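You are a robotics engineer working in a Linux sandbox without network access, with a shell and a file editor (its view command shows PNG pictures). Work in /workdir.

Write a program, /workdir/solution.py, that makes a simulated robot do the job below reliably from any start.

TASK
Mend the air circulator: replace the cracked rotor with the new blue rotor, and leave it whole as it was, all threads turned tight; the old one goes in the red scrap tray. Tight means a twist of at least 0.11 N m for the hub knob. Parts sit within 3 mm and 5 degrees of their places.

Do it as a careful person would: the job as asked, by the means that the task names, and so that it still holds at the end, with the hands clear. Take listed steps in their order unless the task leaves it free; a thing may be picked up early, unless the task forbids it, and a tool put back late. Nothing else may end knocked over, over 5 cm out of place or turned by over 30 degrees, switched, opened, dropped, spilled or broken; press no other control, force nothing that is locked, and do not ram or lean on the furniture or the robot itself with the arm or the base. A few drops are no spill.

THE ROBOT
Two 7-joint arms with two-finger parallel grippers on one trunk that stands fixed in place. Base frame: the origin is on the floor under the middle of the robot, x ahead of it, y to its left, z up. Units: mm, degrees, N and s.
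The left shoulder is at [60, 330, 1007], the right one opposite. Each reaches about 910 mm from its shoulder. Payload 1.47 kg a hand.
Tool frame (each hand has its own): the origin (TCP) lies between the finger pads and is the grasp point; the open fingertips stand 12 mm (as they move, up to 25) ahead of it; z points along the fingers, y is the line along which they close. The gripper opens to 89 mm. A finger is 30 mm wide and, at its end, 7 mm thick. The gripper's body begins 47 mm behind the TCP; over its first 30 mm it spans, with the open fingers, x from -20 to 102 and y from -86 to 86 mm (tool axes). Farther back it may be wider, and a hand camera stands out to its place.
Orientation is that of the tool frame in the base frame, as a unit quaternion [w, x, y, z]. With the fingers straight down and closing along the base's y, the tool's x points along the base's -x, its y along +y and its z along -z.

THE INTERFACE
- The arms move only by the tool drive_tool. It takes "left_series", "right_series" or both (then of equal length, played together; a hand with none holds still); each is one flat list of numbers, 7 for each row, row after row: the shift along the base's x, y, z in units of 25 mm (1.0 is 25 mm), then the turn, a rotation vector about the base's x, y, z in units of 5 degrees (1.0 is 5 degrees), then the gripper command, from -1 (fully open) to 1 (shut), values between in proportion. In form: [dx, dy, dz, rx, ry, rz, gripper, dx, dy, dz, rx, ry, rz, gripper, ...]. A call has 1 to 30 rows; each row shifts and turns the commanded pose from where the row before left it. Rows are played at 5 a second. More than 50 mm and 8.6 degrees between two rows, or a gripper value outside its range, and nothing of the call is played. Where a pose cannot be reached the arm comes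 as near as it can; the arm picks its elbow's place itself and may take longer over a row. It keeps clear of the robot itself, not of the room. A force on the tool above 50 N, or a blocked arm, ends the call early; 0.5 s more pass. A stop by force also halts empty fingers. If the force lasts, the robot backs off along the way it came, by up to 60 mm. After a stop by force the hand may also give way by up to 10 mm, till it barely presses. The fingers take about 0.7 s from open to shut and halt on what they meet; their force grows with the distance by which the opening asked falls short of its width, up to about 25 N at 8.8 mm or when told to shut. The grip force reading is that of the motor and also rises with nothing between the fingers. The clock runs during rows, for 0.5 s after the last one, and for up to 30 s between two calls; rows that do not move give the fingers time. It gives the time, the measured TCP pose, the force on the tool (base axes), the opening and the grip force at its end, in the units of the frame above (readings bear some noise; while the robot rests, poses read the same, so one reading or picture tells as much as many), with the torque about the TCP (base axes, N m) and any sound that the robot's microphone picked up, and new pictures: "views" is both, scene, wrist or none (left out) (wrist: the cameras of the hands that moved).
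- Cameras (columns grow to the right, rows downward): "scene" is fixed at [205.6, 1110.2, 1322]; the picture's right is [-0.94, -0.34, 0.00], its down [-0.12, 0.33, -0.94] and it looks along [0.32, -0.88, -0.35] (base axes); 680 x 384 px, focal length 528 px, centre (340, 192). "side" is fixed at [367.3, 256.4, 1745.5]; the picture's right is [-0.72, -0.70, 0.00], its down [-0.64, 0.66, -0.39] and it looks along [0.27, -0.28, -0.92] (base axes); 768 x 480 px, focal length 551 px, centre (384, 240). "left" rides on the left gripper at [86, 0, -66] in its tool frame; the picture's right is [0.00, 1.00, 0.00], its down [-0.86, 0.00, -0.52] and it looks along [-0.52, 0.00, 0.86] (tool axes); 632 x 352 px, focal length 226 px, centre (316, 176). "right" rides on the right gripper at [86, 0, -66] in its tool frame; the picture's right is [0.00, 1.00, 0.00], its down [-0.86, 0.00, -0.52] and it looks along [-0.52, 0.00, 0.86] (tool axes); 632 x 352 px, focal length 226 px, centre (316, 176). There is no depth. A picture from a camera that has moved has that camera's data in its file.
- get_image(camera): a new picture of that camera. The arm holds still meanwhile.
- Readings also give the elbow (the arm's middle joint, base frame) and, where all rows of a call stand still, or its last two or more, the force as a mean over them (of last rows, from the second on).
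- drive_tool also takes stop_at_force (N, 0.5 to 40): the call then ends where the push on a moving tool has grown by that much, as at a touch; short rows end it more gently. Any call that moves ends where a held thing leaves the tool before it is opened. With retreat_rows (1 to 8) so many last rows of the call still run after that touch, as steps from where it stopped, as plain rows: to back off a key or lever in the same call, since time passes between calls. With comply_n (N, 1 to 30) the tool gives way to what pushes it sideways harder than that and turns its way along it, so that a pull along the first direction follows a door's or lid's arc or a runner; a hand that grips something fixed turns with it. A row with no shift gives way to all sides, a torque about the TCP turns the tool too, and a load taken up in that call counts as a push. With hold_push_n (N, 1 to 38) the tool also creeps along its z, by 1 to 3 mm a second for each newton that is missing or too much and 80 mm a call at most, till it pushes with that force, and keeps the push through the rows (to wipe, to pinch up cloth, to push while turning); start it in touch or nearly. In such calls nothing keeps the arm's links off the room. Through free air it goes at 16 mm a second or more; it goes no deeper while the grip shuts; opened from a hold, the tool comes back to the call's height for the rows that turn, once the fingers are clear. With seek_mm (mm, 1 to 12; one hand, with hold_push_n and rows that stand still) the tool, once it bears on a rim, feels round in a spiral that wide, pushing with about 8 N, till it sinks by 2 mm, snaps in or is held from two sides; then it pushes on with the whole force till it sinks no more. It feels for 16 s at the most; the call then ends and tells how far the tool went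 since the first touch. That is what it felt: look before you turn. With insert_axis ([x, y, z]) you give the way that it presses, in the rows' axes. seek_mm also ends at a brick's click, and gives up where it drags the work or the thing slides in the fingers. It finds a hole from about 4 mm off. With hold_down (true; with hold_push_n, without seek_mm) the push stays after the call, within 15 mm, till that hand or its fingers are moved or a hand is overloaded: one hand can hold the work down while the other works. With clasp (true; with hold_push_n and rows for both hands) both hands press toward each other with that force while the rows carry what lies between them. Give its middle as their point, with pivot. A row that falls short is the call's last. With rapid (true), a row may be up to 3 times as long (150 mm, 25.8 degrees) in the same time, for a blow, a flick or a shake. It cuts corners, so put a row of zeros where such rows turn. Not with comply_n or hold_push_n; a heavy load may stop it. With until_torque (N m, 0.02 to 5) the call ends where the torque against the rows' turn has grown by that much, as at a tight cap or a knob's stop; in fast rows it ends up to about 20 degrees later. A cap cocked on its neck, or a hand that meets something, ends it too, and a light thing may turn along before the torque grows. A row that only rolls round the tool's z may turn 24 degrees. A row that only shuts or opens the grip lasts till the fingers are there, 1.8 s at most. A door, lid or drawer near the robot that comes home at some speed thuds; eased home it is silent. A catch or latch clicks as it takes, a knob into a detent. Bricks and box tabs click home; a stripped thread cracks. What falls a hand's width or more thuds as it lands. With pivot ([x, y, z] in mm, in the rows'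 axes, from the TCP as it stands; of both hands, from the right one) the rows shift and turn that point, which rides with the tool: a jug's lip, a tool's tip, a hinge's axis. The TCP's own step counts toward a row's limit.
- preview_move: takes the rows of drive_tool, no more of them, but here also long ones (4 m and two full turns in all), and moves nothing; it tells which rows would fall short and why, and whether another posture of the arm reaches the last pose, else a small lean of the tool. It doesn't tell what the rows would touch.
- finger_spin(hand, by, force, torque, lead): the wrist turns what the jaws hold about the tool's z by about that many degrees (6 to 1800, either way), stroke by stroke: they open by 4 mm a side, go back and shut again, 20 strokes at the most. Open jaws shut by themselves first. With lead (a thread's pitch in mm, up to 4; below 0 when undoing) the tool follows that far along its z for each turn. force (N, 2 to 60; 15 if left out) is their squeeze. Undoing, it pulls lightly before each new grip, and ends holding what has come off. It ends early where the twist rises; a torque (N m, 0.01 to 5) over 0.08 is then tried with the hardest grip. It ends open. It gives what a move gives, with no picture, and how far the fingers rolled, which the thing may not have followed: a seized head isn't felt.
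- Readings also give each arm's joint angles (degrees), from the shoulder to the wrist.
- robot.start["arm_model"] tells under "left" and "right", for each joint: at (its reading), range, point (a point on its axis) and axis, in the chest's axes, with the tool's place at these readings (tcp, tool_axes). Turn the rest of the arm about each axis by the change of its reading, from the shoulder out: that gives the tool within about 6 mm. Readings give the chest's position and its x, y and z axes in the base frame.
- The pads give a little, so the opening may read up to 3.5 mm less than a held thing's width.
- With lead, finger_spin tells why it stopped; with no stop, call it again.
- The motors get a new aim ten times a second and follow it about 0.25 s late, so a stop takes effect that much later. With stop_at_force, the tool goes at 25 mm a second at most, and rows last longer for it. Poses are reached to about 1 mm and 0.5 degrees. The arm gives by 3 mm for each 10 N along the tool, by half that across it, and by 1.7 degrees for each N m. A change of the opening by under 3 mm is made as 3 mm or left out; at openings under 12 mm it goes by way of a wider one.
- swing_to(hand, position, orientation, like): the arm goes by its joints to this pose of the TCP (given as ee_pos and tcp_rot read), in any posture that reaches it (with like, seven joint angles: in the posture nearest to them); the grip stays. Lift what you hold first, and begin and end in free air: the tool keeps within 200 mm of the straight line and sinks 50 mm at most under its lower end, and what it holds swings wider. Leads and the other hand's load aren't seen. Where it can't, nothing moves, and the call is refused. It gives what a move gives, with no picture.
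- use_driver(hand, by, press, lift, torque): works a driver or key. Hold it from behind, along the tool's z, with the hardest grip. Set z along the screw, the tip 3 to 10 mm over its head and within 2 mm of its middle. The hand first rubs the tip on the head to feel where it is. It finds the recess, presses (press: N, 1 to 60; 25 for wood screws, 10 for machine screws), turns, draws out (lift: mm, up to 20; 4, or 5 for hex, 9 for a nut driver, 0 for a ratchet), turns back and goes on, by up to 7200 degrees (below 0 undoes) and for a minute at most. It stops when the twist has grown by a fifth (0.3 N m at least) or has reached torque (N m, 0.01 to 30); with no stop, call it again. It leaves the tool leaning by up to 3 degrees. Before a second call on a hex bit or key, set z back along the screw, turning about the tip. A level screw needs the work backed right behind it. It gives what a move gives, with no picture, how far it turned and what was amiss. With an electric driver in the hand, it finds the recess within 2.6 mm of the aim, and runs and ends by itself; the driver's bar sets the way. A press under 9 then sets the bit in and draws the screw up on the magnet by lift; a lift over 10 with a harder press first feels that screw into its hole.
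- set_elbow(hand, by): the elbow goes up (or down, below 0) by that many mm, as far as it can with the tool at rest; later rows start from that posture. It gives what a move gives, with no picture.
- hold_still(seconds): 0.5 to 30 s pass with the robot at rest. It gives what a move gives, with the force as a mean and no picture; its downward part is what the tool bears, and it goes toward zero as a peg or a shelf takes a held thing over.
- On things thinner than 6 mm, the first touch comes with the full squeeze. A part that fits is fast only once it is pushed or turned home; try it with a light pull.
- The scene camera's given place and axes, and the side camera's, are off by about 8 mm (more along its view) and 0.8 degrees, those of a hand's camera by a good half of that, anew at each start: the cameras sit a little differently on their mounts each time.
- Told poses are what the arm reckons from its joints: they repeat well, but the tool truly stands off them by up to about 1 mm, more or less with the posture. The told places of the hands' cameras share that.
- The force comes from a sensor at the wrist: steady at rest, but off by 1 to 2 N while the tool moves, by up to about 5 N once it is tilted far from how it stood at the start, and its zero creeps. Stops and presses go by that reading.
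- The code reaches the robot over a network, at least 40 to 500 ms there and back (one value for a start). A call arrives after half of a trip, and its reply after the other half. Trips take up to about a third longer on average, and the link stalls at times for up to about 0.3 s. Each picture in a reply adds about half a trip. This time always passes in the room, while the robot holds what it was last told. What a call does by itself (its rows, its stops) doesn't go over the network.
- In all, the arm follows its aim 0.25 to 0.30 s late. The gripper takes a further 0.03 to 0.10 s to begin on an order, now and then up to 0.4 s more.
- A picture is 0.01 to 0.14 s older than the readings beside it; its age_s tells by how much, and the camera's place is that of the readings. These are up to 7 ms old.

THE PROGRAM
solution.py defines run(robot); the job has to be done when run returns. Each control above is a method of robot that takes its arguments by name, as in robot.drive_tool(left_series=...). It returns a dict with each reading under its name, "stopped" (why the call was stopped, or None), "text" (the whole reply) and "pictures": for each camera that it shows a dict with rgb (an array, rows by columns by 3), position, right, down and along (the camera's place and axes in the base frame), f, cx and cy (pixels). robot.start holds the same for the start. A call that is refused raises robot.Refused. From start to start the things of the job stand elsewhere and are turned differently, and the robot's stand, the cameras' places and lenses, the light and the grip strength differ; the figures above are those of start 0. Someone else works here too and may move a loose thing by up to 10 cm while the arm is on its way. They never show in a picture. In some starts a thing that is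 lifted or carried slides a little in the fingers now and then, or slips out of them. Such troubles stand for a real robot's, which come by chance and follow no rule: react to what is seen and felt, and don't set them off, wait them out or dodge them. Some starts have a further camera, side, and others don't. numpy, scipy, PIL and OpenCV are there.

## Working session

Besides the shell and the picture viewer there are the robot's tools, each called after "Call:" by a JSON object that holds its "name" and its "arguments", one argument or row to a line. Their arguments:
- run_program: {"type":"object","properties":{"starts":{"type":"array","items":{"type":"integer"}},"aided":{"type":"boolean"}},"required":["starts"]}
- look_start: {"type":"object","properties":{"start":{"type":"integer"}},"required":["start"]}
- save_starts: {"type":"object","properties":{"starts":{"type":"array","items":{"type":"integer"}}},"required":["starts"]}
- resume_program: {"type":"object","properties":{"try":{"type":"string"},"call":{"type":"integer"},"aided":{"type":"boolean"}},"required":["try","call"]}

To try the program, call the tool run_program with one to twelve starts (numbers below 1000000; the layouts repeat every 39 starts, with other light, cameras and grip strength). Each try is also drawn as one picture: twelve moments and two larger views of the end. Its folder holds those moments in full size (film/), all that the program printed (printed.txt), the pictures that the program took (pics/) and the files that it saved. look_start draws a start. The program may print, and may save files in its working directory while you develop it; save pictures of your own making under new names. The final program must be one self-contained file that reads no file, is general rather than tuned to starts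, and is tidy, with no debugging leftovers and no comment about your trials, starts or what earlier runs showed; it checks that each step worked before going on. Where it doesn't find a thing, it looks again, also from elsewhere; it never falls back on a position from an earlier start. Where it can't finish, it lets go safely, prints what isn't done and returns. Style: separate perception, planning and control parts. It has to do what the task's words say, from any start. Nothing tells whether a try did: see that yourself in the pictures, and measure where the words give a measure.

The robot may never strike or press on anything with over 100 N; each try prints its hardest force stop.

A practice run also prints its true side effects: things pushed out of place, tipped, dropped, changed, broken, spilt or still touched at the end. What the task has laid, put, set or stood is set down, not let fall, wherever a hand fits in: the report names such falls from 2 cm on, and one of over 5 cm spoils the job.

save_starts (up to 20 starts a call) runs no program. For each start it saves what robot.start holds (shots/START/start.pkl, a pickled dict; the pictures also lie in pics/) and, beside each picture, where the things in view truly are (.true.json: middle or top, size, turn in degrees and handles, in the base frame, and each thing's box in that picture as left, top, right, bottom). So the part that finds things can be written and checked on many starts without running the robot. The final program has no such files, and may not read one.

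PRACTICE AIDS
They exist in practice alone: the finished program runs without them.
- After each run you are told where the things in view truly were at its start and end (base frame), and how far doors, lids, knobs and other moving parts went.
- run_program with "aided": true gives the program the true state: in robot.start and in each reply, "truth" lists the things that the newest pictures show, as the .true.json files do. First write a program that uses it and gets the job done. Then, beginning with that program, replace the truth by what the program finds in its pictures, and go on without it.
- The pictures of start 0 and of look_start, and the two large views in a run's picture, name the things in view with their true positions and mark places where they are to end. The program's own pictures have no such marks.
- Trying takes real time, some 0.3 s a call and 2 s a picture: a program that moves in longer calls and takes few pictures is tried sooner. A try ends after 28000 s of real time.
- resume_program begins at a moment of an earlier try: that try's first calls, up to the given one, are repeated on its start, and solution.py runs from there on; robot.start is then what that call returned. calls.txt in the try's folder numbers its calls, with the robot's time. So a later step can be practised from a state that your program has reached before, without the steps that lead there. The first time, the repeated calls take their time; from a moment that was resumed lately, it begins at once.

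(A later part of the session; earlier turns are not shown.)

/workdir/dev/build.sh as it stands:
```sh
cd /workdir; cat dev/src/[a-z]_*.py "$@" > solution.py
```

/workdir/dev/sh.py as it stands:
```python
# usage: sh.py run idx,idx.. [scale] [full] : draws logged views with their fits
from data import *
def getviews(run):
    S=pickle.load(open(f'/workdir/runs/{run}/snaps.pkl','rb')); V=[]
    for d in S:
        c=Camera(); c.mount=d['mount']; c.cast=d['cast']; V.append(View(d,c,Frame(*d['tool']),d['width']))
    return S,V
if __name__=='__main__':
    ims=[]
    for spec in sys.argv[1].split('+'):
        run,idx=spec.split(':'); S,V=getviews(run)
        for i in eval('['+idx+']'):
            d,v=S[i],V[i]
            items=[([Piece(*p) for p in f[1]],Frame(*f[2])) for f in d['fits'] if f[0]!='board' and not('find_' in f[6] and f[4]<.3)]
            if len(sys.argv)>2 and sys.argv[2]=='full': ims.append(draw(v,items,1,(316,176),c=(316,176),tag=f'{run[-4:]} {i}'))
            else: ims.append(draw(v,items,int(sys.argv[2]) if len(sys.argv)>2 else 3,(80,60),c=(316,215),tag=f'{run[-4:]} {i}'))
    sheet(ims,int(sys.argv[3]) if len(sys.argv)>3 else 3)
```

```bash
cd /workdir; cat dev/src/d_ctrl.py; cat dev/mkres.py; cat dev/dbg.py; cat dev/inj.py
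```

```text
# ======================================================================================
# Control: one arm
# ======================================================================================

ELBOW_UP = [0, 0, 0, 100, 0, 80, 0]


class Arm:
    """Moves one hand to poses, and keeps its latest readings."""

    def __init__(self, robot, side):
        self.robot, self.side = robot, side
        self.camera = Camera()
        self.reply = robot.start
        self.opening = self.width
        self.load = None     # the part that it carries
        self.held = None     # that part's frame in the hand
        self.span = 0.0      # the opening on that part
        self.source = None   # the way by which it took that part
        self.way = None      # the way by which it has come down
        self.heard = ""      # the sounds of its calls
        self.adopt()

    def reading(self, name):
        return np.array(self.reply[f"{self.side}_{name}"], float)

    @property
    def frame(self):
        w, x, y, z = self.reading("tcp_rot")
        return Frame(self.reading("ee_pos"), Rotation.from_quat([x, y, z, w]).as_matrix())

    @property
    def width(self):
        return float(self.reading("width"))

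    def adopt(self):
        """Take the measured pose as the commanded one. The last joint tells how its heading
        is to be counted."""
        self.aim = self.frame
        pose = Pose.nearest(self.aim)
        roll = self.reading("joint angles")[-1] * (1 if self.side == "right" else -1)
        self.pose = pose._replace(heading=wrap(pose.heading, outward(self.side, pose.p) - roll))

    def call(self, name, **arguments):
        try:
            self.reply = getattr(self.robot, name)(**arguments)
        except self.robot.Refused as refusal:
            self.adopt()
            raise Trouble(f"{name} was refused: {refusal}") from refusal
        self.heard += "".join(line for line in self.reply["text"].splitlines() if line.startswith("heard"))
        return self.reply["stopped"] or ""

    def look(self):
        picture = self.robot.get_image(camera=self.side)["pictures"][self.side]
        return View(picture, self.camera, self.frame, self.width)

    def swing(self, pose):
        x, y, z, w = Rotation.from_matrix(pose.axes).as_quat()
        stopped = self.call("swing_to", hand=self.side, position=pose.p.tolist(),
                            orientation=[w, x, y, z], like=ELBOW_UP)
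        self.adopt()
        if stopped:
            raise Trouble(stopped)

    def rows_through(self, poses, pace):
        """The rows that lead through these poses; the last becomes the commanded pose."""
        rows = []
        for pose in poses:
            if abs(pose.heading - self.pose.heading) > 30:
                pose = unwound(self.side, pose)
            if norm(pose.p - self.aim.p) < 0.05 and pose[1:] == self.pose[1:]:
                continue
            start = self.aim
            slack = rotation_vector(start.axes @ self.pose.axes.T)
            turn = norm(np.subtract(pose[1:], self.pose[1:])) + norm(slack)
            count = int(np.ceil(max(norm(pose.p - start.p) / pace, turn / 8, 1)))
            for share in np.arange(1, count + 1) / count:
                axes = rotation(slack * (1 - share)) @ self.pose.toward(pose, share).axes
                step = Frame(start.p + share * (pose.p - start.p), axes)
                rows.append([*(step.p - self.aim.p) / 25,
                             *rotation_vector(step.axes @ self.aim.axes.T) / 5])
                self.aim = step
            self.pose = pose
        return rows

    def drive(self, poses=(), opening=None, rest=0, pace=35.0, **options):
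        """Go through poses, then rest for some rows. Tells whether a touch ended it."""
        if opening is not None:
            self.opening = opening
        grip = float(np.clip(1 - 2 * self.opening / OPEN, -1, 1))
        rows, stopped = self.rows_through(poses, pace) + [[0.0] * 6] * rest, ""
        for first in range(0, len(rows), 30):
            series = [float(x) for row in rows[first:first + 30] for x in (*row, grip)]
            stopped = self.call("drive_tool", **{f"{self.side}_series": series}, **options)
            if stopped:
                break
        if stopped or "comply_n" in options or "hold_push_n" in options:
            self.adopt()
        if "left the tool" in stopped:
            raise Slipped(f"the {self.side} hand lost what it held")
        if stopped and "as much as was asked" not in stopped and "seek_mm" not in options:
            raise Trouble(stopped)
        return bool(stopped)

    def move(self, *poses, opening=None, within=2.0):
        """Go through free air, and make up for what the arm is off at the end."""
        self.drive(poses, opening, rest=2)
        for _ in range(2):
            if norm(self.frame.p - self.aim.p) > within or "out of reach" in self.reply["text"]:
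                self.adopt()
                self.drive(poses[-1:], rest=2)
        off = self.frame.p - self.aim.p
        if norm(off) > 4 or norm(rotation_vector(self.frame.axes @ self.aim.axes.T)) > 3:
            self.adopt()
            raise Trouble(f"the {self.side} arm does not get to its pose")
        self.aim = self.aim._replace(p=self.aim.p + 0.3 * off)

    def lower(self, pose, force=4.0):
        """Go to a pose by feel, slowly toward the end. Tells whether it touched on the way."""
        rest = norm(pose.p - self.pose.p)
        marks = [*np.arange(rest - 5, 14, -5), *np.arange(min(rest, 14) - 1.75, 0, -1.75), 0]
        return self.drive([pose.toward(self.pose, mark / max(rest, 1e-6)) for mark in marks],
                          stop_at_force=force)

    def press(self, force, *poses, rest=8, **options):
        """Push straight down with this force."""
        self.drive(poses, rest=rest, hold_push_n=force, insert_axis=[0, 0, -1], **options)

    def press_home(self, forces):
        """Press ever harder, yielding sideways, till something snaps; then ease off again."""
        for force in forces:
            if "snap" not in self.heard:
                self.press(force, comply_n=2)
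        self.press(2, rest=4, comply_n=2)

    def tug(self):
        """Pull lightly at the gripped part. Tells whether it is fast."""
        return self.drive([self.pose.raised(5)], pace=1.0, stop_at_force=3)

    def shut(self):
        self.drive(opening=0.0, rest=2)
        self.adopt()
        self.span = self.width

    def open(self, opening):
        self.drive(opening=opening, rest=2)

    def spin(self, by, **options):
        """Turn the held knob along its thread. Gives why that ended, and the turn made."""
        stopped = self.call("finger_spin", hand=self.side, by=by, force=25,
                            lead=float(np.copysign(THREAD_PITCH, by)), **options)
        self.adopt()
        self.opening = 0.0 if self.width < PARTS["knob"].width + 3 else self.width
        return stopped, float(self.reply["fingers rolled"])

    def back_out(self):
        """Leave by the way it came."""
        if self.way:
            here = self.pose
            points = (here.at_height(self.way.free.p[2]).p, self.way.aside.p, self.way.high.p)
            self.drive([here._replace(p=vec(x, y, max(z, here.p[2]))) for x, y, z in points], pace=20.0)
            self.way = None

    def travel(self, room, *poses, opening=None):
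        """Go over the top of everything to the first pose, and on through the others."""
        self.back_out()
        depth = self.frame.p[2] - bounds(self.load, self.frame.carry(self.held))[0][2] if self.load else 0
        level = room.cruising_height(depth)
        start, end = (pose.at_height(max(pose.p[2], level)) for pose in (self.pose, poses[0]))
        self.move(start, *way_across(self.side, start, end, self.load in LARGE), end, *poses, opening=opening)
# usage: mkres.py run nth step : writes dev/res.py, which goes on from the nth recorded search of that run
from sh import *
run,nth,step=sys.argv[1],int(sys.argv[2]),int(sys.argv[3])
S=pickle.load(open(f'/workdir/runs/{run}/snaps.pkl','rb'))
i=[k for k,d in enumerate(S) if 'fallen' in d][nth]; r=S[i]['fallen']
cams={d['side']:(d['mount'].tolist(),d['cast'].tolist()) for d in S[:i+1]}
board=[f[2] for d in S for f in d['fits'] if f[0]=='board'][-1]
fr={k:(np.round(f[0],2).tolist(),np.round(f[1],5).tolist()) for k,f in r['frames'].items()}
open('/workdir/dev/res.py','w').write(f'''

def _run(robot):
    job=Job(robot); _ST['job']=job; job.lead='right'; job.kept={{'guard':None}}
    fr={{k:Frame(np.array(p),np.array(a)) for k,(p,a) in {fr!r}.items()}}
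    fan=fr.pop('motor'); b=Bench(None,fan); b.board=upright(vec(*{board[0][:2].tolist()},fan.p[2]),{Frame(*board).yaw}); b.fitted={{}}; job.hands.bench=b
    name={r['name']!r}
    for k,f in fr.items():
        if k!=name and f.p[2]>fan.p[2]+80: b.fitted[k]=fan.relate(f)
        else: b.loose[k]=f
    b.astray.add(name); b.awry.add(name)
    for s,(m,c) in {cams!r}.items():
        cam=job.hands.arms[s].camera; cam.mount=np.array(m); cam.cast=np.array(c); cam.calibrated=bool(cam.mount.any())
    for s,arm in job.hands.arms.items(): arm.opening=arm.width
    for st in job.steps()[{step}:{int(sys.argv[4])}]:
        if not job.attempt(*st): break
    job.finish()
''')
t=S[i]['t']; L=[l.split() for l in open(f'/workdir/runs/{run}/calls.txt')]
print(r['name'],'call',[l[0] for l in L if len(l)>3 and l[0].isdigit() and float(l[1])<t+.05 and l[3]=='drive_tool'][-1])


# ---- development logging
import pickle as _pk, sys as _sys, traceback as _tb
_LOG=open('log.txt','w',buffering=1); _SN=[]; _TR={}; _ST={'t':0,'job':None}
def _log(*a): print(f"{_ST['t']:6.1f}",*a,file=_LOG)
def _r(v,n=1): return np.round(np.array(v,float),n).tolist()
def _caller(k=2,n=3):
    f=_sys._getframe(k); o=[]
    while f and len(o)<n:
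        if not f.f_code.co_name.startswith(('_','<')): o.append(f.f_code.co_name)
        f=f.f_back
    return '<'.join(o)
def _look(self):
    r=self.robot.get_image(camera=self.side); p=r['pictures'][self.side]; v=View(p,self.camera,self.frame,self.width); v.index=len(_SN)
    d=dict(p); d.update(name=f'{len(_SN)} {_caller()}',tool=tuple(self.frame),width=self.width,truth=r.get('truth',[]),side=self.side,mount=self.camera.mount.copy(),cast=self.camera.cast.copy(),fits=[],t=_ST['t'],load=self.load); _SN.append(d); v.rec=d
    _log('LOOK',d['name']); return v
Arm.look=_look
_NAMES={'guard':('wire guard',None),'motor':('circulator motor',None),'peg':('guard peg',2.5),'knob':('hub knob',11),'new rotor':('new blue rotor',15),'old rotor':('cracked rotor',15)}
_fit=fit
def fit(view,pieces,guess,*a,**k):
    f=_fit(view,pieces,guess,*a,**k)
    key=next((n for n,p in PIECES.items() if pieces[0] is p[0]),'fan'); c=_caller(2,2)
    view.rec['fits'].append((key,[tuple(p) for p in pieces],tuple(f.frame),tuple(guess),f.share,f.count,c))
    if 'find_' in c and f.share<.3 or key=='socket' and 'find_' in c: return f
    e=''
    tn,h=_NAMES.get(key,(None,None)); fr=f.frame
    if key in('fan','motor'): tn='circulator motor'; mid=fr.point((14,0,65))
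    elif key=='guard': mid=fr.point((14,0,28))
    elif tn: mid=fr.point((0,0,h))
    ts=[t for t in view.rec['truth'] if t['name']==tn]
    if ts:
        t=min(ts,key=lambda t:norm(t['centre']-mid)); per={'peg':0,'knob':0,'new rotor':90,'old rotor':90}.get(key,120)
        e=f"err {_r(mid-t['centre'])}"+(f" yaw {wrap(fr.yaw-t['yaw']-90,0,per):.1f}" if per else '')+f" tilt {fr.tilt:.1f}/{t['tilt']}"
    _log('   fit',key,c,f'{f.share:.2f}/{f.count}','moved',_r(f.frame.p-guess.p),round(norm(rotation_vector(f.frame.axes@guess.axes.T)),1),e); return f
_call=Arm.call
def _call2(self,name,**k):
    s=_call(self,name,**k); r=self.reply; _ST['t']=r['time']
    extra=[x[:110] for x in r['text'].split('\n') if not x.startswith(('left_','right_','time','chest','left joints','right joints'))]
    o={n:v for n,v in k.items() if not n.endswith('series') and n not in('hand','like','orientation','position','insert_axis')}
    po=Pose.nearest(self.frame)
    _log(self.side[0],_caller(2,4),o or '',_r(po.p),_r(po[1:],0),'F',_r(self.reading('contact_force'),0),'w',self.width,[x.replace("the force on the tool changed by as much as was asked","TOUCH").split('; the comm')[0] for x in extra] or '')
    return s
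Arm.call=_call2
_att=Job.attempt
def _attempt(self,title,step):
    _log('=====',title); _ST['job']=self
    def st():
        try: step()
        except Trouble as t: _log('!!!!!',t); raise
    return _att(self,title,st)
Job.attempt=_attempt
_cal=calibrate
def calibrate(camera,*a):
    fr,sh=_cal(camera,*a); _log('CAL',_r(camera.mount,2),[_r(f.p) for f in fr],_r(sh,2)); return fr,sh
_run=run
def run(robot):
    try: _run(robot)
    except Exception: print(_tb.format_exc()[-900:])
    finally: _pk.dump(_SN,open('snaps.pkl','wb'))
_ff=find_fallen
def find_fallen(views,name,near,vacant):
    fs=_ff(views,name,near,vacant); key=kind_of(name) if name in PEGS else name; tn,h=_NAMES[key]
    ts={tuple(t['centre']):t for v in views for t in v.rec['truth'] if t['name']==tn}
    b=_ST['job'].bench if _ST['job'] else None
    views[0].rec['fallen']=dict(name=name,near=near,n=len(views),frames={k:tuple(f) for k,f in b.frames().items()} if b else {})
    for f in sorted(fs,key=weight)[::-1][:2]: _log('   fallen',name,f'{f.share:.2f}/{f.count}','at',_r(f.frame.point((14,0,28) if key=='guard' else (0,0,h))),'tilt',round(f.frame.tilt))
    _log('   truth',[(t['centre'],t['tilt']) for t in ts.values()])
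    if fs:
        f=max(fs,key=weight)
        for v in views: v.rec['fits'].append((key+' fallen',[tuple(p) for p in pieces_of(name)],tuple(f.frame),tuple(f.frame),f.share,f.count,'fallen'))
    return fs
_fb=Hands.feel_board
def _fb2(self,arm):
    z=self.bench.board.p[2]; _fb(self,arm); _log('FELT',round(z,2),'->',round(self.bench.board.p[2],2))
Hands.feel_board=_fb2


# ---- fault injection: let things fall on purpose
_I={'rng':None,'left':None,'done':set()}
_lift=Hands.lift
def _lift2(self,arm,name):
    if _I['rng'] is None: _I['rng']=np.random.default_rng(int(norm(np.array(arm.robot.start['right_ee_pos'])+arm.robot.start['left_ee_pos'])*1000)%100000+_SEED)
    r=_I['rng']; k=kind_of(name) if name in PEGS else name
    _I['left']=None
    if k not in _I['done'] and r.random()<_P.get(k,0): _I['left']=int(r.integers(3,22)); _I['kind']=k
    return _lift(self,arm,name)
Hands.lift=_lift2
_call3=Arm.call
def _call4(self,name,**k):
    key=f'{self.side}_series'
    if self.opening>0: _I['left']=None
    if name=='drive_tool' and _I['left'] is not None and 'hold_push_n' not in k:
        rows=np.array(k[key]).reshape(-1,7)
        if len(rows)<=_I['left']: _I['left']-=len(rows)
        else:
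            n=_I['left']; _I['left']=None; _I['done'].add(_I['kind']); rows=rows[:min(n+4,len(rows))].copy(); rows[n:,6]=1-2*(self.width+9)/OPEN
            _log('INJECT',_I['kind'],n)
            _call3(self,name,**{key:rows.ravel().tolist()}); _call3(self,name,**{key:[0,0,0,0,0,0,rows[-1,6]]*3}); _call3(self,name,**{key:[0,0,0,0,0,0,1]*4})
            return 'the held thing left the tool'
    return _call3(self,name,**k)
Arm.call=_call4
_SEED=0; _P={'guard':.7,'old rotor':.6,'new rotor':.4}
```

```bash
cd /workdir/dev; export OMP_NUM_THREADS=1 OPENBLAS_NUM_THREADS=1; grep -n "MEETING" -r src; sed -n '/^def underside_grips/,/^def way_to_rescue/p' src/c_plan.py; sed -n '/^def way_to_rescue/,/^def /p' src/c_plan.py; sed -n '/^def showing_pose/,/^def plan/p' src/c_plan.py | head -60; sed -n '/^def fit_shown/,/^def /p' src/b_see.py; python mkres.py 033_start206 1 5 6; sh build.sh dev/dbg.py dev/res.py
```

```text
src/c_plan.py:252:MEETING = vec(430, 0, 1050)   # where one hand passes a part to the other
src/c_plan.py:530:    return pose._replace(p=MEETING - pose.axes @ held.p)
def underside_grips(name, frame):
    """The poses that hold a large part that is upside down, each with a cost: the guard by
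    its rim between the lugs, a rotor by the end of its hub where the blades leave room."""
    if name == "guard":
        width = RIM_WIDTH
        tips = [Pose((RIM_RADIUS - width / 2) * bearing(angle) - 12 * UP, angle + turn, pitch)
                for angle in range(0, 360, 10) if 25 < angle % 120 < 95
                for turn in (90, -90) for pitch in (0, 15)]
    else:
        width = PARTS["rotor"].width
        tips = [Pose(-6.5 * UP, heading, 0) for heading in range(-22, 338, 90)]
    holds = (overturned(frame, 0).carry(tip.backed(fingertip(width)).frame) for tip in tips)
    return [(10 * abs(hold.axes[2, 1]), Pose.nearest(hold)) for hold in holds if abs(hold.axes[2, 1]) < 0.18]


def rescue_grips(name, frame):
    """The poses that hold a part however it lies, each with a cost. A small part that is
    upside down is held so that the hand can lay it on its side."""
    if name in LARGE and frame.tilt > 90:
        return underside_grips(name, frame)
    if name in LARGE or frame.tilt < 55:
        return tilted_grips(name, frame, all_pitches(name))
    if frame.tilt > 130:
        return tilted_grips(name, overturned(frame, PARTS[kind_of(name)].height), [LYING_PITCH - 90])
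    return [(0.0, raising_grip(name, frame))] + [
        (1.5 + abs(pitch) / 60, lying_grip(name, frame, foot_heading(frame) + turn, pitch))
        for turn in (0, 180) for pitch in (0, 15, -15, 30, -30, 45)]


def showing_pose(side, held):
    """The pose in which a hand shows the other one the top of a part that it holds upside down."""
    axis = held.axes[:, 2]
    pose = Pose(ORIGIN, 90.0 if side == "right" else -90.0, 90 - angle_of([axis[2], axis[0]]))
    return pose._replace(p=MEETING - pose.axes @ held.p)


def facing_grip(name, frame):
    """The grip on the top of a part that the other hand shows."""
    base = tipped(frame.p, foot_heading(frame), frame.tilt)
    return Pose.nearest(base.carry(grip_on(name, upright(ORIGIN), 0, 0).frame))


def way_to_rescue(side, room, name, frame):
def way_to_rescue(side, room, name, frame):
    """The best way to grip a part however it lies; if need be, a little higher than usual."""
    best, rise = NO_WAY, rise_from(room, name, frame)
    for higher, (cost, grip) in itertools.product((0, 3, 6), rescue_grips(name, frame)):
        cost += higher / 2
        way = way_out(side, room, name, frame, grip.raised(higher), rise, best.cost - cost)
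        best = cheapest([best, way._replace(cost=way.cost + cost)])
    return best


def plan_bed(room, name, held, near, side):
def showing_pose(side, held):
    """The pose in which a hand shows the other one the top of a part that it holds upside down."""
    axis = held.axes[:, 2]
    pose = Pose(ORIGIN, 90.0 if side == "right" else -90.0, 90 - angle_of([axis[2], axis[0]]))
    return pose._replace(p=MEETING - pose.axes @ held.p)


def facing_grip(name, frame):
    """The grip on the top of a part that the other hand shows."""
    base = tipped(frame.p, foot_heading(frame), frame.tilt)
    return Pose.nearest(base.carry(grip_on(name, upright(ORIGIN), 0, 0).frame))


def way_to_rescue(side, room, name, frame):
    """The best way to grip a part however it lies; if need be, a little higher than usual."""
    best, rise = NO_WAY, rise_from(room, name, frame)
    for higher, (cost, grip) in itertools.product((0, 3, 6), rescue_grips(name, frame)):
        cost += higher / 2
        way = way_out(side, room, name, frame, grip.raised(higher), rise, best.cost - cost)
        best = cheapest([best, way._replace(cost=way.cost + cost)])
    return best


def plan_bed(room, name, held, near, side):
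def fit_shown(view, name, guess, reach):
    """Fit a part that hangs in the other hand, and may have sagged there."""
    found = Fit(guess, 0.0, 0)
    for _ in range(3):
        found = max(found, fit(view, pieces_of(name), found.frame, reach, reach), key=weight)
    return found


def plan_map(view, image, frame, half, step):
new rotor call 171
```

```bash
cd /workdir/dev; sed -i 's/^MEETING = vec(430, 0, 1050)/MEETING = vec(460, 0, 1050)/' src/c_plan.py; sh build.sh dev/dbg.py dev/res.py; ls ../runs | tail -30; grep -n "INJECT\|!!!!!\|=====\|fallen\|truth" ../runs/033_start206/log.txt | head -40
```

```text
032_start80
032_start81
032_start82
032_start83
032_start84
033_start200
033_start201
033_start202
033_start203
033_start204
033_start205
033_start206
033_start207
033_start208
033_start209
033_start210
033_start211
034_start211
035_start212
035_start213
035_start214
035_start215
035_start216
035_start217
035_start218
035_start219
035_start220
035_start221
035_start222
035_start223
1:   0.0 ===== find the things
36:  58.1 ===== take out the pegs
94: 155.1 ===== take off the guard
105: 173.0 INJECT guard 0
109: 177.8 !!!!! the right hand lost what it held
122: 201.9    fallen guard 0.63/592 at [609.8, -112.9, 882.2] tilt 2
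123: 201.9    fallen guard 0.24/222 at [587.6, -120.9, 861.5] tilt 18
124: 201.9    truth [([609.0, -113.0, 882.0], 2)]
144: 238.7 ===== unscrew the knob
168: 461.5 ===== take off the old rotor
204: 523.7 ===== fit the new rotor
216: 547.1 INJECT new rotor 6
220: 553.1 !!!!! the right hand lost what it held
232: 574.6    fallen new rotor 0.64/537 at [624.6, 78.1, 759.4] tilt 179
233: 574.6    fallen new rotor 0.44/256 at [624.6, 78.2, 766.5] tilt 1
234: 574.6    truth [([623.0, 78.0, 757.0], 179)]
247: 613.6    fallen new rotor 0.81/745 at [623.3, 76.7, 759.4] tilt 179
248: 613.6    fallen new rotor 0.47/437 at [623.2, 76.9, 766.5] tilt 1
249: 613.6    truth [([623.0, 78.0, 757.0], 179)]
261: 648.8    fallen new rotor 0.81/743 at [623.4, 76.7, 759.5] tilt 179
262: 648.8    fallen new rotor 0.48/444 at [623.3, 76.8, 766.6] tilt 1
263: 648.8    truth [([623.0, 78.0, 757.0], 179)]
276: 685.0    fallen new rotor 0.81/747 at [623.3, 76.6, 759.5] tilt 179
277: 685.0    fallen new rotor 0.49/447 at [623.2, 76.8, 766.6] tilt 1
278: 685.0    truth [([623.0, 78.0, 757.0], 179)]
290: 719.1    fallen new rotor 0.81/749 at [623.4, 76.5, 759.6] tilt 179
291: 719.1    fallen new rotor 0.47/435 at [623.3, 76.7, 766.7] tilt 1
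292: 719.1    truth [([623.0, 78.0, 757.0], 179)]
304: 754.0    fallen new rotor 0.81/744 at [623.3, 76.5, 759.8] tilt 179
305: 754.0    fallen new rotor 0.47/435 at [623.2, 76.7, 766.8] tilt 1
306: 754.0    truth [([623.0, 78.0, 757.0], 179)]
318: 789.1    fallen new rotor 0.80/741 at [623.5, 76.6, 759.6] tilt 179
319: 789.1    fallen new rotor 0.47/434 at [623.4, 76.7, 766.7] tilt 1
320: 789.1    truth [([623.0, 78.0, 757.0], 179)]
```

Call:
{"name": "resume_program", "arguments": {
  "try": "033_start206",
  "call": 171,
  "aided": true
}}

```text
start 206: the program ran to its end; ended at 826 s after 87 calls; force stops 0; side effects: none; picture: runs/036_start206/film.png
truly, at the start (base frame, mm): circulator motor middle [587.0, -117.0, 807.0], turned -99.0 degrees; new blue rotor middle [512.0, 177.0, 757.0], turned -3.0 degrees; wire guard middle [587.0, -117.0, 878.0], turned -99.0 degrees; hub knob middle [573.0, -115.0, 873.0], turned -99.0 degrees; guard peg middle [676.0, -131.0, 858.0], turned -99.0 degrees; guard peg middle [536.0, -17.0, 858.0], turned -99.0 degrees; guard peg middle [508.0, -195.0, 858.0], turned -99.0 degrees; cracked rotor middle [573.0, -115.0, 847.0], turned -99.0 degrees; scrap top [715.0, 249.0, 746.0], turned -91.0 degrees
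truly, at the end (base frame, mm): circulator motor middle [587.0, -117.0, 807.0], turned -99.0 degrees; new blue rotor middle [622.0, 78.0, 757.0], turned -61.0 degrees; wire guard middle [662.0, -344.0, 770.0], turned -88.0 degrees; hub knob middle [596.0, 43.0, 753.0], turned -90.0 degrees; guard peg middle [498.0, -281.0, 760.0], turned -81.0 degrees; guard peg middle [499.0, -231.0, 760.0], turned 81.0 degrees; guard peg middle [496.0, -331.0, 760.0], turned -144.0 degrees; cracked rotor middle [717.0, 249.0, 761.0], turned -54.0 degrees; scrap top [715.0, 249.0, 746.0], turned -91.0 degrees
fit the new rotor: the new rotor does not show in the left hand
fit the new rotor: the left hand cannot get the new rotor to its place
fit the new rotor: the new rotor does not show in the left hand
fit the new rotor: the left hand cannot get the new rotor to its place
fit the new rotor: the new rotor does not show in the left hand
fit the new rotor: the left hand cannot get the new rotor to its place
fit the new rotor: the new rotor does not show in the left hand
fit the new rotor: the left hand cannot get the new rotor to its place
clear the hands: the new rotor does not show in the left hand
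clear the hands: the new rotor does not show in the left hand
clear the hands: the new rotor does not show in the left hand
```

```bash
cd /workdir/dev; export OMP_NUM_THREADS=1 OPENBLAS_NUM_THREADS=1; cut -c1-220 ../runs/036_start206/log.txt | head -75
```

```text
   0.0 ===== fit the new rotor
 558.4 r drive<move<travel<views_round  [519.3, -138.0, 954.0] [22.0, 28.0] F [0.0, 0.0, 0.0] w 88.8 
 558.4 LOOK 0 views_round<track_down<search
 562.0 r drive<move<travel<views_round  [574.7, -120.6, 964.5] [97.0, 10.0] F [0.0, 0.0, 0.0] w 88.8 
 562.0 LOOK 1 views_round<track_down<search
 565.6 r drive<move<travel<views_round  [564.6, -113.1, 963.9] [168.0, 5.0] F [-0.0, 0.0, 0.0] w 88.8 
 565.6 LOOK 2 views_round<track_down<search
 572.7 r drive<move<travel<views_round  [570.5, -110.3, 964.2] [-52.0, 10.0] F [-0.0, 1.0, 0.0] w 88.8 
 573.6 r drive<move<travel<views_round  [570.4, -110.4, 964.1] [-52.0, 10.0] F [-0.0, 1.0, 0.0] w 88.8 
 573.6 LOOK 3 views_round<track_down<search
 577.2 r drive<move<travel<views_round  [568.6, -122.6, 963.7] [238.0, 5.0] F [-0.0, 0.0, 0.0] w 88.8 
 577.2 LOOK 4 views_round<track_down<search
 577.2    fallen new rotor 0.17/96 at [630.2, 88.5, 767.3] tilt 55
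 577.2    fallen new rotor 0.16/84 at [634.9, 104.4, 749.6] tilt 54
 577.2    truth [([623.0, 78.0, 757.0], 179)]
 592.0 r drive<move<travel<views_round  [518.7, -138.7, 953.6] [22.0, 28.0] F [0.0, 0.0, 0.0] w 88.8 
 592.0 LOOK 5 views_round<track_down<search
 595.8 r drive<move<travel<views_round  [574.4, -121.2, 963.8] [97.0, 10.0] F [0.0, 0.0, -0.0] w 88.8 
 595.8 LOOK 6 views_round<track_down<search
 599.4 r drive<move<travel<views_round  [563.7, -113.2, 964.0] [168.0, 5.0] F [0.0, 0.0, 0.0] w 88.8 
 599.4 LOOK 7 views_round<track_down<search
 606.5 r drive<move<travel<views_round  [569.7, -110.6, 963.6] [-53.0, 10.0] F [0.0, 0.0, 0.0] w 88.8 
 607.4 r drive<move<travel<views_round  [569.7, -110.4, 963.6] [-53.0, 10.0] F [0.0, 1.0, 0.0] w 88.8 
 607.4 LOOK 8 views_round<track_down<search
 611.0 r drive<move<travel<views_round  [568.2, -122.5, 963.6] [238.0, 5.0] F [0.0, 0.0, 0.0] w 88.8 
 611.0 LOOK 9 views_round<track_down<search
 611.0    fallen new rotor 0.64/535 at [624.9, 78.3, 759.1] tilt 179
 611.0    fallen new rotor 0.63/528 at [624.9, 78.3, 759.1] tilt 179
 611.0    truth [([623.0, 78.0, 757.0], 179)]
 625.6 r drive<move<travel<park  [379.7, -449.6, 1108.8] [-0.0, 25.0] F [-0.0, 0.0, 0.0] w 88.8 
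 630.5 l drive<move<travel<grasp  [625.6, 78.1, 848.8] [8.0, -1.0] F [0.0, -0.0, 0.0] w 57.6 
 632.6 l drive<grasp<pick_up<rescue {'stop_at_force': 8} [624.9, 78.2, 816.9] [8.0, -1.0] F [0.0, -0.0, 0.0] w 57.6 
 632.6 LOOK 10 grasp<pick_up<rescue
 632.6    fit new rotor fit_near<see 0.61/313 moved [-1.8, -1.3, 0.8] 0.3 err [0.1, -1.0, 2.9] yaw 38.3 tilt 179.3/179
 634.3 l drive<move<grasp<pick_up  [623.2, 76.5, 816.9] [8.0, -0.0] F [1.0, -0.0, 0.0] w 57.6 
 636.5 l drive<grasp<pick_up<rescue {'stop_at_force': 5} [623.2, 76.9, 791.3] [8.0, -1.0] F [0.0, -0.0, 1.0] w 57.6 
 638.3 l drive<shut<grasp<pick_up  [623.2, 76.8, 791.7] [8.0, -0.0] F [-0.0, 0.0, 3.0] w 41.7 
 640.2 l drive<lift<pick_up<rescue {'stop_at_force': 16} [622.9, 77.3, 819.3] [8.0, -0.0] F [1.0, -0.0, -0.0] w 41.7 
 642.5 l drive<back_out<travel<turn_over  [623.6, 77.4, 938.8] [8.0, -0.0] F [1.0, -0.0, -0.0] w 41.7 
 648.5 l drive<move<travel<turn_over  [459.5, 17.1, 1049.6] [-90.0, 90.0] F [-2.0, -2.0, 1.0] w 41.7 
 654.9 r drive<move<travel<turn_over  [457.8, -244.1, 1048.9] [90.0, 90.0] F [-1.0, 1.0, 1.0] w 57.6 
 656.8 r drive<move<turn_over<stow  [458.7, -134.2, 1048.4] [90.0, 90.0] F [-0.0, 1.0, 1.0] w 57.6 
 656.8 LOOK 11 turn_over<stow<rescue
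 656.8    fit new rotor fit_shown<turn_over 0.21/88 moved [2.4, -1.9, -0.8] 0.9 err [1.8, 1.0, -1.2] yaw -23.5 tilt 90.5/91
 656.8    fit new rotor fit_shown<turn_over 0.20/87 moved [0.0, -0.0, -0.0] 0.2 err [1.8, 1.0, -1.2] yaw -23.6 tilt 90.4/91
 656.8    fit new rotor fit_shown<turn_over 0.20/87 moved [0.0, -0.0, -0.0] 0.2 err [1.8, 1.0, -1.2] yaw -23.6 tilt 90.4/91
 658.4 r drive<open<turn_over<stow  [458.7, -134.3, 1048.5] [90.0, 90.0] F [-0.0, 1.0, 1.0] w 57.6 
 660.7 r drive<move<turn_over<stow  [456.9, -334.8, 1048.1] [89.0, 90.0] F [-0.0, 1.0, 1.0] w 57.6 
 660.7 !!!!! the left hand cannot get the new rotor to its place
 666.7 r drive<move<travel<park  [380.8, -449.5, 1109.5] [-0.0, 25.0] F [0.0, 0.0, 0.0] w 57.6 
 672.0 l drive<move<travel<turn_over  [459.6, 17.4, 1049.6] [270.0, 90.0] F [-2.0, -1.0, 1.0] w 41.7 
 677.8 r drive<move<travel<turn_over  [456.2, -244.9, 1049.8] [89.0, 90.0] F [-0.0, 1.0, 1.0] w 57.6 
 679.7 r drive<move<turn_over<stow  [457.1, -134.7, 1050.2] [89.0, 90.0] F [-0.0, 0.0, 1.0] w 57.6 
 679.7 LOOK 12 turn_over<stow<stow_loads
 679.7    fit new rotor fit_shown<turn_over 0.23/100 moved [1.7, -2.4, -0.7] 1.2 err [1.3, 0.8, -1.1] yaw -23.0 tilt 90.5/91
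 679.7    fit new rotor fit_shown<turn_over 0.24/102 moved [0.0, 0.1, -0.0] 0.0 err [1.3, 0.9, -1.1] yaw -23.0 tilt 90.5/91
 679.7    fit new rotor fit_shown<turn_over 0.23/98 moved [-0.0, -0.1, -0.0] 0.1 err [1.3, 0.8, -1.1] yaw -23.0 tilt 90.4/91
 681.4 r drive<open<turn_over<stow  [457.1, -134.8, 1050.2] [89.0, 90.0] F [0.0, 0.0, 1.0] w 57.6 
 683.7 r drive<move<turn_over<stow  [454.3, -334.5, 1050.3] [89.0, 90.0] F [-0.0, 1.0, 1.0] w 57.6 
 683.7 !!!!! the left hand cannot get the new rotor to its place
 689.5 r drive<move<travel<park  [379.9, -449.5, 1109.4] [-0.0, 25.0] F [0.0, 0.0, 1.0] w 57.6 
 694.9 l drive<move<travel<turn_over  [459.9, 17.3, 1049.4] [-90.0, 90.0] F [-2.0, -2.0, 1.0] w 41.7 
 700.9 r drive<move<travel<turn_over  [457.5, -244.9, 1050.2] [89.0, 90.0] F [-0.0, 1.0, 1.0] w 57.6 
 702.8 r drive<move<turn_over<stow  [459.3, -134.7, 1049.7] [89.0, 90.0] F [-0.0, 0.0, 1.0] w 57.6 
 702.8 LOOK 13 turn_over<stow<stow_loads
 702.8    fit new rotor fit_shown<turn_over 0.22/92 moved [1.9, -2.2, -0.8] 0.5 err [1.8, 0.9, -1.3] yaw -22.5 tilt 90.2/91
 702.8    fit new rotor fit_shown<turn_over 0.23/96 moved [0.2, 0.1, -0.1] 0.6 err [1.9, 1.0, -1.4] yaw -23.0 tilt 90.2/91
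 702.8    fit new rotor fit_shown<turn_over 0.21/88 moved [-0.1, -0.1, 0.1] 0.4 err [1.8, 0.9, -1.3] yaw -22.8 tilt 90.4/91
 704.4 r drive<open<turn_over<stow  [459.3, -134.8, 1049.7] [89.0, 90.0] F [-0.0, 0.0, 1.0] w 57.6 
 706.7 r drive<move<turn_over<stow  [457.1, -334.9, 1049.7] [89.0, 90.0] F [-1.0, 0.0, 1.0] w 57.6 
 706.7 !!!!! the left hand cannot get the new rotor to its place
 712.7 r drive<move<travel<park  [380.3, -449.7, 1109.8] [-0.0, 25.0] F [0.0, 0.0, 0.0] w 57.6 
 718.0 l drive<move<travel<turn_over  [459.9, 16.8, 1050.0] [-90.0, 90.0] F [-2.0, -1.0, 2.0] w 41.7 
 724.1 r drive<move<travel<turn_over  [458.1, -244.6, 1049.7] [89.0, 90.0] F [-0.0, 1.0, 1.0] w 57.6 
 726.0 r drive<move<turn_over<stow  [458.8, -134.4, 1049.9] [89.0, 90.0] F [0.0, 0.0, 0.0] w 57.6 
```

View /workdir/runs/036_start206/film.png

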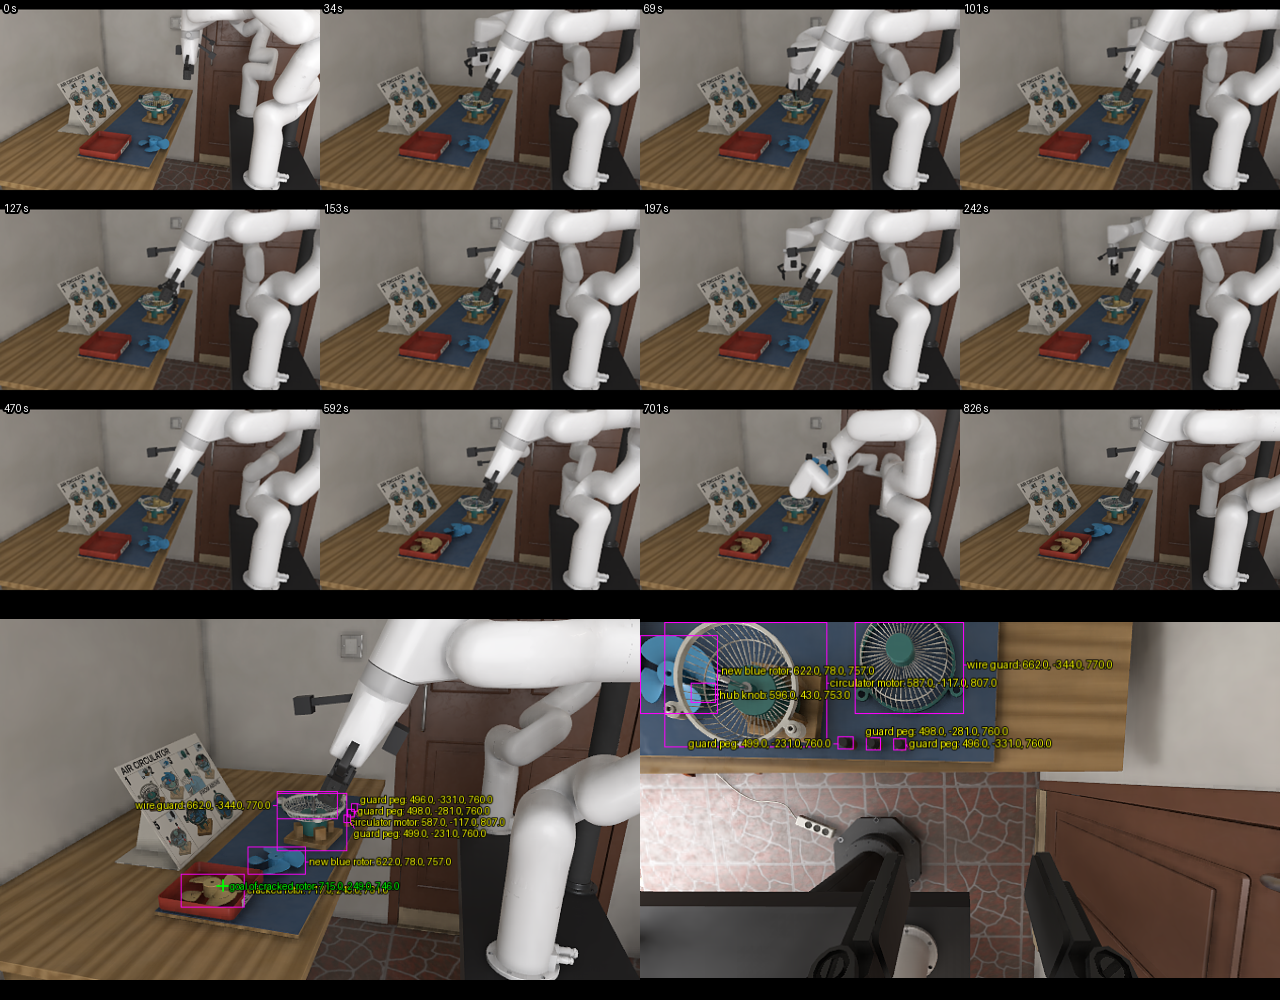

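```bash
cd /workdir/dev; export OMP_NUM_THREADS=1 OPENBLAS_NUM_THREADS=1; python sh.py 036_start206:10,11 full 1; sed -n 1,260p src/b_see.py
```

```text
# ======================================================================================
# Perception: pictures and colours
# ======================================================================================

BOARD_TINT = vec(0.19, 0.16)   # log(G / R) and log(B / G) of the board in white light


def ramp(value, zero, one):
    return np.clip((value - zero) / (one - zero), 0, 1)


# How much a pixel is of each colour, from log(G / R), log(B / G) and the log of its
# brightness against the board.
COLOURS = {
    "board": lambda a, b, v: ramp(b, -0.12, 0.04) * ramp(a, 0.55, 0.4) * ramp(a, -0.3, -0.1),
    "teal": lambda a, b, v: ramp(a, 0.15, 0.42) * ramp(b, 0.13, 0.03),
    "blue": lambda a, b, v: np.maximum(ramp(a, 0.28, 0.48) * ramp(b, 0.04, 0.12) * ramp(v, -0.1, 0.2),
                                       ramp(v, 0.5, 0.8) * ramp(b, 0.0, 0.05)),
    "tan": lambda a, b, v: ramp(b, -0.12, -0.3) * ramp(a - 0.45 * b, -0.04, 0.005),
    "wood": lambda a, b, v: ramp(b, -0.1, -0.3) * ramp(a, -0.7, -0.55),
    "red": lambda a, b, v: ramp(a, -0.35, -0.6) * ramp(b, -0.35, -0.25),
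    "white": lambda a, b, v: ramp(v, 0.25, 0.65) * ramp(abs(b + 0.05), 0.25, 0.15)
    * ramp(abs(a), 0.3, 0.18),
    "black": lambda a, b, v: ramp(a + b, 0.27, 0.1) * ramp(a + b, -0.55, -0.35) * ramp(v, 0.55, 0.3),
    "shiny teal": lambda a, b, v: ramp(a - b, 0.12, 0.42) * ramp(a, 0.05, 0.15),
}


class Camera:
    """What is known about a hand camera: how it sits on its mount, and its colour cast."""

    def __init__(self):
        self.mount = np.zeros(6)
        self.cast = np.zeros(2)
        self.calibrated = False


class View:
    """A picture of a hand camera."""

    def __init__(self, picture, camera, tool, opening):
        self.camera, self.tool = camera, tool
        self.rgb = cv2.GaussianBlur(picture["rgb"].astype(np.float32), (0, 0), 0.6)
        self.logs = np.log(self.rgb + 2)
        axes = np.array([picture[name] for name in ("right", "down", "along")]).T
        self.told = Frame(np.array(picture["position"], float),
                          Rotation.from_matrix(axes).as_matrix())
        self.focal, self.centre = picture["f"], vec(picture["cx"], picture["cy"]) - 0.5
        self.maps = {}
        self.clear = np.ones(self.rgb.shape[:2], np.float32)
        self.clear[:3] = self.clear[-20:] = self.clear[:, :3] = self.clear[:, -3:] = 0
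        for corners in box_corners(*hand_boxes(opening)[:2])[:10]:
            self.cover(tool.point(corners))

    def cover(self, points):
        """Leave out the part of the picture that a thing with these points hides."""
        hull = cv2.convexHull(self.project(points).astype(np.float32))
        hull = np.clip(hull, -2000, 2000).astype(np.int32)
        cv2.fillConvexPoly(self.clear, hull, 0)
        cv2.polylines(self.clear, [hull], True, 0, 5)

    def eye(self, mount=None):
        mount = self.camera.mount if mount is None else mount
        return self.told.carry(Frame(mount[:3], rotation(mount[3:])))

    def project(self, points, mount=None):
        local = self.eye(mount).local(points)
        return self.centre + self.focal * local[..., :2] / np.maximum(local[..., 2:], 1.0)

    def hit(self, pixel, height):
        """The point at this height that is seen at this pixel."""
        eye = self.eye()
        ray = eye.axes @ np.append((pixel - self.centre) / self.focal, 1)
        return eye.p + ray * (height - eye.p[2]) / ray[2]

    def tints(self):
        return np.diff(self.logs, axis=2) - self.camera.cast.astype(np.float32)

    def colour(self, name):
        if "logs" not in self.maps:
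            tints, green = self.tints(), self.logs[..., 1]
            board = green[(norm(tints - BOARD_TINT) < 0.13) & (self.clear > 0)]
            usual = np.log(78.0)
            level = np.clip(np.median(board), usual - 0.5, usual + 0.5) if board.size > 3000 else usual
            self.maps["logs"] = tints[..., 0], tints[..., 1], green - level
        if name not in self.maps:
            self.maps[name] = COLOURS[name](*self.maps["logs"]).astype(np.float32)
        return self.maps[name]

    def balance(self, board):
        """Take the camera's colour cast from how the board looks in this picture."""
        grid = np.mgrid[-150:151:15, -420:421:15, 0:1].reshape(3, -1).T
        pixels = self.project(board.point(grid))[None]
        tints = sample(np.diff(self.logs, axis=2), pixels)[sample(self.clear, pixels) > 0.99]
        bluer = tints[tints.sum(axis=1) > np.percentile(tints.sum(axis=1), 25)]
        self.camera.cast = np.median(bluer, axis=0) - BOARD_TINT
        self.maps.clear()


def sample(image, pixels):
    """The image at a 2-D array of pixels; 0 outside of it."""
    pixels = np.clip(pixels, -9, 9999).astype(np.float32)
    return cv2.remap(image, pixels[..., 0], pixels[..., 1], cv2.INTER_LINEAR)


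# ======================================================================================
# Perception: the outlines of things
# ======================================================================================

# A convex piece of a thing. Its outline is an edge with `inside` on its inner side and,
# if given, `outside` on its outer side.
Piece = namedtuple("Piece", "points inside outside", defaults=(None,))
Edges = namedtuple("Edges", "view points normals pixels tried")


def round_piece(centre, profile, inside, outside=None):
    rings = [ring(centre + z * UP, r, 96 if r > 40 else 40) for r, z in profile]
    return Piece(np.vstack(rings), inside, outside)


def placed(pieces, frame):
    return [piece._replace(points=frame.point(piece.points)) for piece in pieces]


BLADE = np.array([(24.8, -12.6, 3.9), (38.4, -21.3, 4.2), (49.0, -25.0, 4.5), (60.6, -24.7, 5.0),
                  (68.0, -15.9, 6.7), (71.9, -3.4, 8.8), (71.8, 10.6, 10.9), (67.7, 26.1, 13.4),
                  (59.3, 38.9, 15.9), (46.3, 46.9, 18.0), (38.9, 38.7, 18.0), (22.6, 12.1, 19.1)])


def rotor_pieces(colour):
    return ([round_piece(ORIGIN, [(HUB_RADIUS, 0), (HUB_RADIUS, HUB_HEIGHT - 1.4)], colour),
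             round_piece(ORIGIN, [(BORE_RADIUS, HUB_HEIGHT)], None, colour)]
            + [Piece(BLADE @ turned(90 * k).T, colour) for k in range(4)])


PIECES = {
    "board": [Piece(np.array([(x * BOARD_HALF[0], y * BOARD_HALF[1], 0)
                              for x in (-1, 1) for y in (-1, 1)]), "board", "wood")],
    "tray": [Piece(box_corners(vec(-TRAY_HALF, -TRAY_HALF, 0)[None],
                               vec(TRAY_HALF, TRAY_HALF, TRAY_HEIGHT)[None])[0], "red")],
    "socket": [round_piece(ORIGIN, [(SOCKET_RADIUS, 0), (SOCKET_RADIUS, SOCKET_HEIGHT)], "wood")],
    "sockets": [round_piece(vec(0, SOCKET_SPACING * k, 0), [(SOCKET_RADIUS, 0), (SOCKET_RADIUS, SOCKET_HEIGHT)], "wood")
                for k in (-1, 0, 1)],
    "guard": [round_piece(ORIGIN, [(BOSS_RADIUS, BOSS_FOOT), (BOSS_RADIUS, GUARD_HEIGHT)], "teal"),
              round_piece(ORIGIN, [(RIM_RADIUS, 0), (RIM_RADIUS, RIM_HEIGHT)], "teal")]
    + [round_piece(lug, [(LUG_RADIUS, 0), (LUG_RADIUS, RIM_HEIGHT)], "teal") for lug in LUGS],
    "motor": [round_piece(ORIGIN, [(RIM_RADIUS, 102), (RIM_RADIUS, GUARD_SEAT)], "white")]
    + [round_piece(lug, [(LUG_RADIUS, 96), (LUG_RADIUS, GUARD_SEAT)], "white") for lug in LUGS],
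    "peg": [round_piece(ORIGIN, [(PEG_RADIUS, -0.5), (PEG_RADIUS, PEG_HEAD - 0.2)], "black"),
            round_piece(ORIGIN, [(SHANK_RADIUS, -PEG_SHANK), (SHANK_RADIUS, 0)], "black")],
    "knob": [round_piece(ORIGIN, [(KNOB_RADIUS, 0), (KNOB_RADIUS, 18.5), (11, KNOB_HEIGHT)], "shiny teal")],
    "new rotor": rotor_pieces("blue"),
    "old rotor": rotor_pieces("tan"),
}


def pieces_of(name):
    return PIECES.get(name) or PIECES[kind_of(name)]


def core_of(name):
    """The middle of the piece by which a part is held."""
    return pieces_of(name)[0].points.mean(axis=0)


def fan_pieces(fitted):
    """What shows best of the circulator with these parts on it."""
    if "guard" not in fitted:
        return PIECES["motor"]
    return placed(PIECES["guard"], fitted["guard"]) + [
        piece for name in PEGS if name in fitted for piece in placed(PIECES["peg"][:1], fitted[name])]


def outline(view, piece, frame):
    """Points along a piece's outline: on the thing, in the picture, and the outward normals."""
    pixels = view.project(frame.point(piece.points))
    order = cv2.convexHull(np.clip(pixels, -1e4, 1e4).astype(np.float32), returnPoints=False)[:, 0]
    order = np.append(order, order[0])
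    sides = np.diff(pixels[order], axis=0)
    way = np.append(0, np.cumsum(norm(sides)))
    along = np.linspace(0, way[-1], int(np.clip(way[-1] / 2.5, 16, 200)), endpoint=False)
    side = np.clip(np.searchsorted(way, along, "right") - 1, 0, len(sides) - 1)
    points = np.stack([np.interp(along, way, piece.points[order, k]) for k in range(3)], axis=1)
    normals = sides[side] @ [[0, -1], [1, 0]] / (norm(sides[side])[:, None] + 1e-9)
    pixels = view.project(frame.point(points))
    seen = sample(view.clear, pixels[None])[0] > 0.99
    return points[seen], pixels[seen], normals[seen]


def edge_likeness(view, piece, inner, outer):
    """How well the colours at the inner and outer pixels suit this piece's edge."""
    if piece.inside is None:
        darker = sample(view.logs[..., 1], outer) - sample(view.logs[..., 1], inner)
        return sample(view.colour(piece.outside), outer) * ramp(darker, 0.15, 0.5)
    inside = view.colour(piece.inside)
    outside = (sample(view.colour(piece.outside), outer) if piece.outside
               else 1 - sample(inside, outer))
    return sample(inside, inner) * outside * sample(view.clear, outer)


def best_shift(view, pieces, frame, reach):
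    """The shift in the picture, up to `reach` pixels, at which the outlines suit it best."""
    steps = np.arange(-reach, reach + 0.1, 1.0 if reach < 8 else 1.5)
    shifts = np.stack(np.meshgrid(steps, steps), axis=-1).reshape(-1, 1, 2)
    score = -0.001 * norm(shifts[:, 0])
    for piece in pieces:
        _, pixels, normals = outline(view, piece, frame)
        if len(pixels):
            inner, outer = pixels - 1.5 * normals, pixels + 1.5 * normals
            likeness = edge_likeness(view, piece, inner + shifts, outer + shifts)
            score = score + likeness.sum(axis=1) / np.sqrt(len(pixels))
    return score.max(), shifts[score.argmax(), 0]


def find_edges(view, pieces, frame, span, shift=0.0):
    """Where the picture shows the outlines, within `span` pixels of where they should be."""
    steps = np.arange(-span - 2, span + 2.01, 0.25)
    found, tried = [(np.zeros((0, 3)), np.zeros((0, 2)), np.zeros((0, 2)))], 0
    for piece in pieces:
        points, pixels, normals = outline(view, piece, frame)
        if not len(points):
            continue
        across = (pixels + shift)[:, None] + steps[:, None] * normals[:, None]
        colours = sample(view.rgb, across)
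        slope = norm(colours[:, 11:-5] - colours[:, 5:-11])
        likeness = edge_likeness(view, piece, across[:, 1:-15], across[:, 15:-1])
        peak = (slope[:, 1:-1] >= slope[:, :-2]) & (slope[:, 1:-1] > slope[:, 2:])
        strength = peak * slope[:, 1:-1] * likeness[:, 1:-1] * (likeness[:, 1:-1] > 0.2)
        rows, best = np.arange(len(points)), strength.argmax(axis=1) + 1
        before, at, after = (slope[rows, best + k] for k in (-1, 0, 1))
        offset = steps[best + 8] + 0.125 * (before - after) / np.minimum(before - 2 * at + after, -1e-6)
        good = strength.max(axis=1) > 1 + 0.045 * colours.mean(axis=(1, 2))
        found.append((points[good], normals[good], (pixels + shift + offset[:, None] * normals)[good]))
        tried += len(points)
    return Edges(view, *(np.vstack(part) for part in zip(*found)), tried)


def misfit(edges, frame, mount=None):
    """How many pixels each edge lies off the outline of a thing at `frame`."""
    off = edges.pixels - edges.view.project(frame.point(edges.points), mount)
    return (off * edges.normals).sum(axis=1)


def tamed(misses, scale):
    """Misfits as residuals in which stray edges count little."""
    return np.sign(misses) * scale * np.sqrt(np.log1p((misses / scale) ** 2)) / 0.6


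# ======================================================================================
# Perception: fitting and finding things
# ======================================================================================

# `share` is the part of the visible outline that the picture bears out, `count` the
# number of such edge points.
Fit = namedtuple("Fit", "frame share count")
RESTING = vec(20, 20, 0.6, 0.02, 0.02, 10)
WELL_KNOWN = vec(1.5, 1.5, 1.5, 0.02, 0.02, 0.02)
NARROWING = ((3.5, 1.5), (2.0, 0.7), (1.5, 0.4))
```

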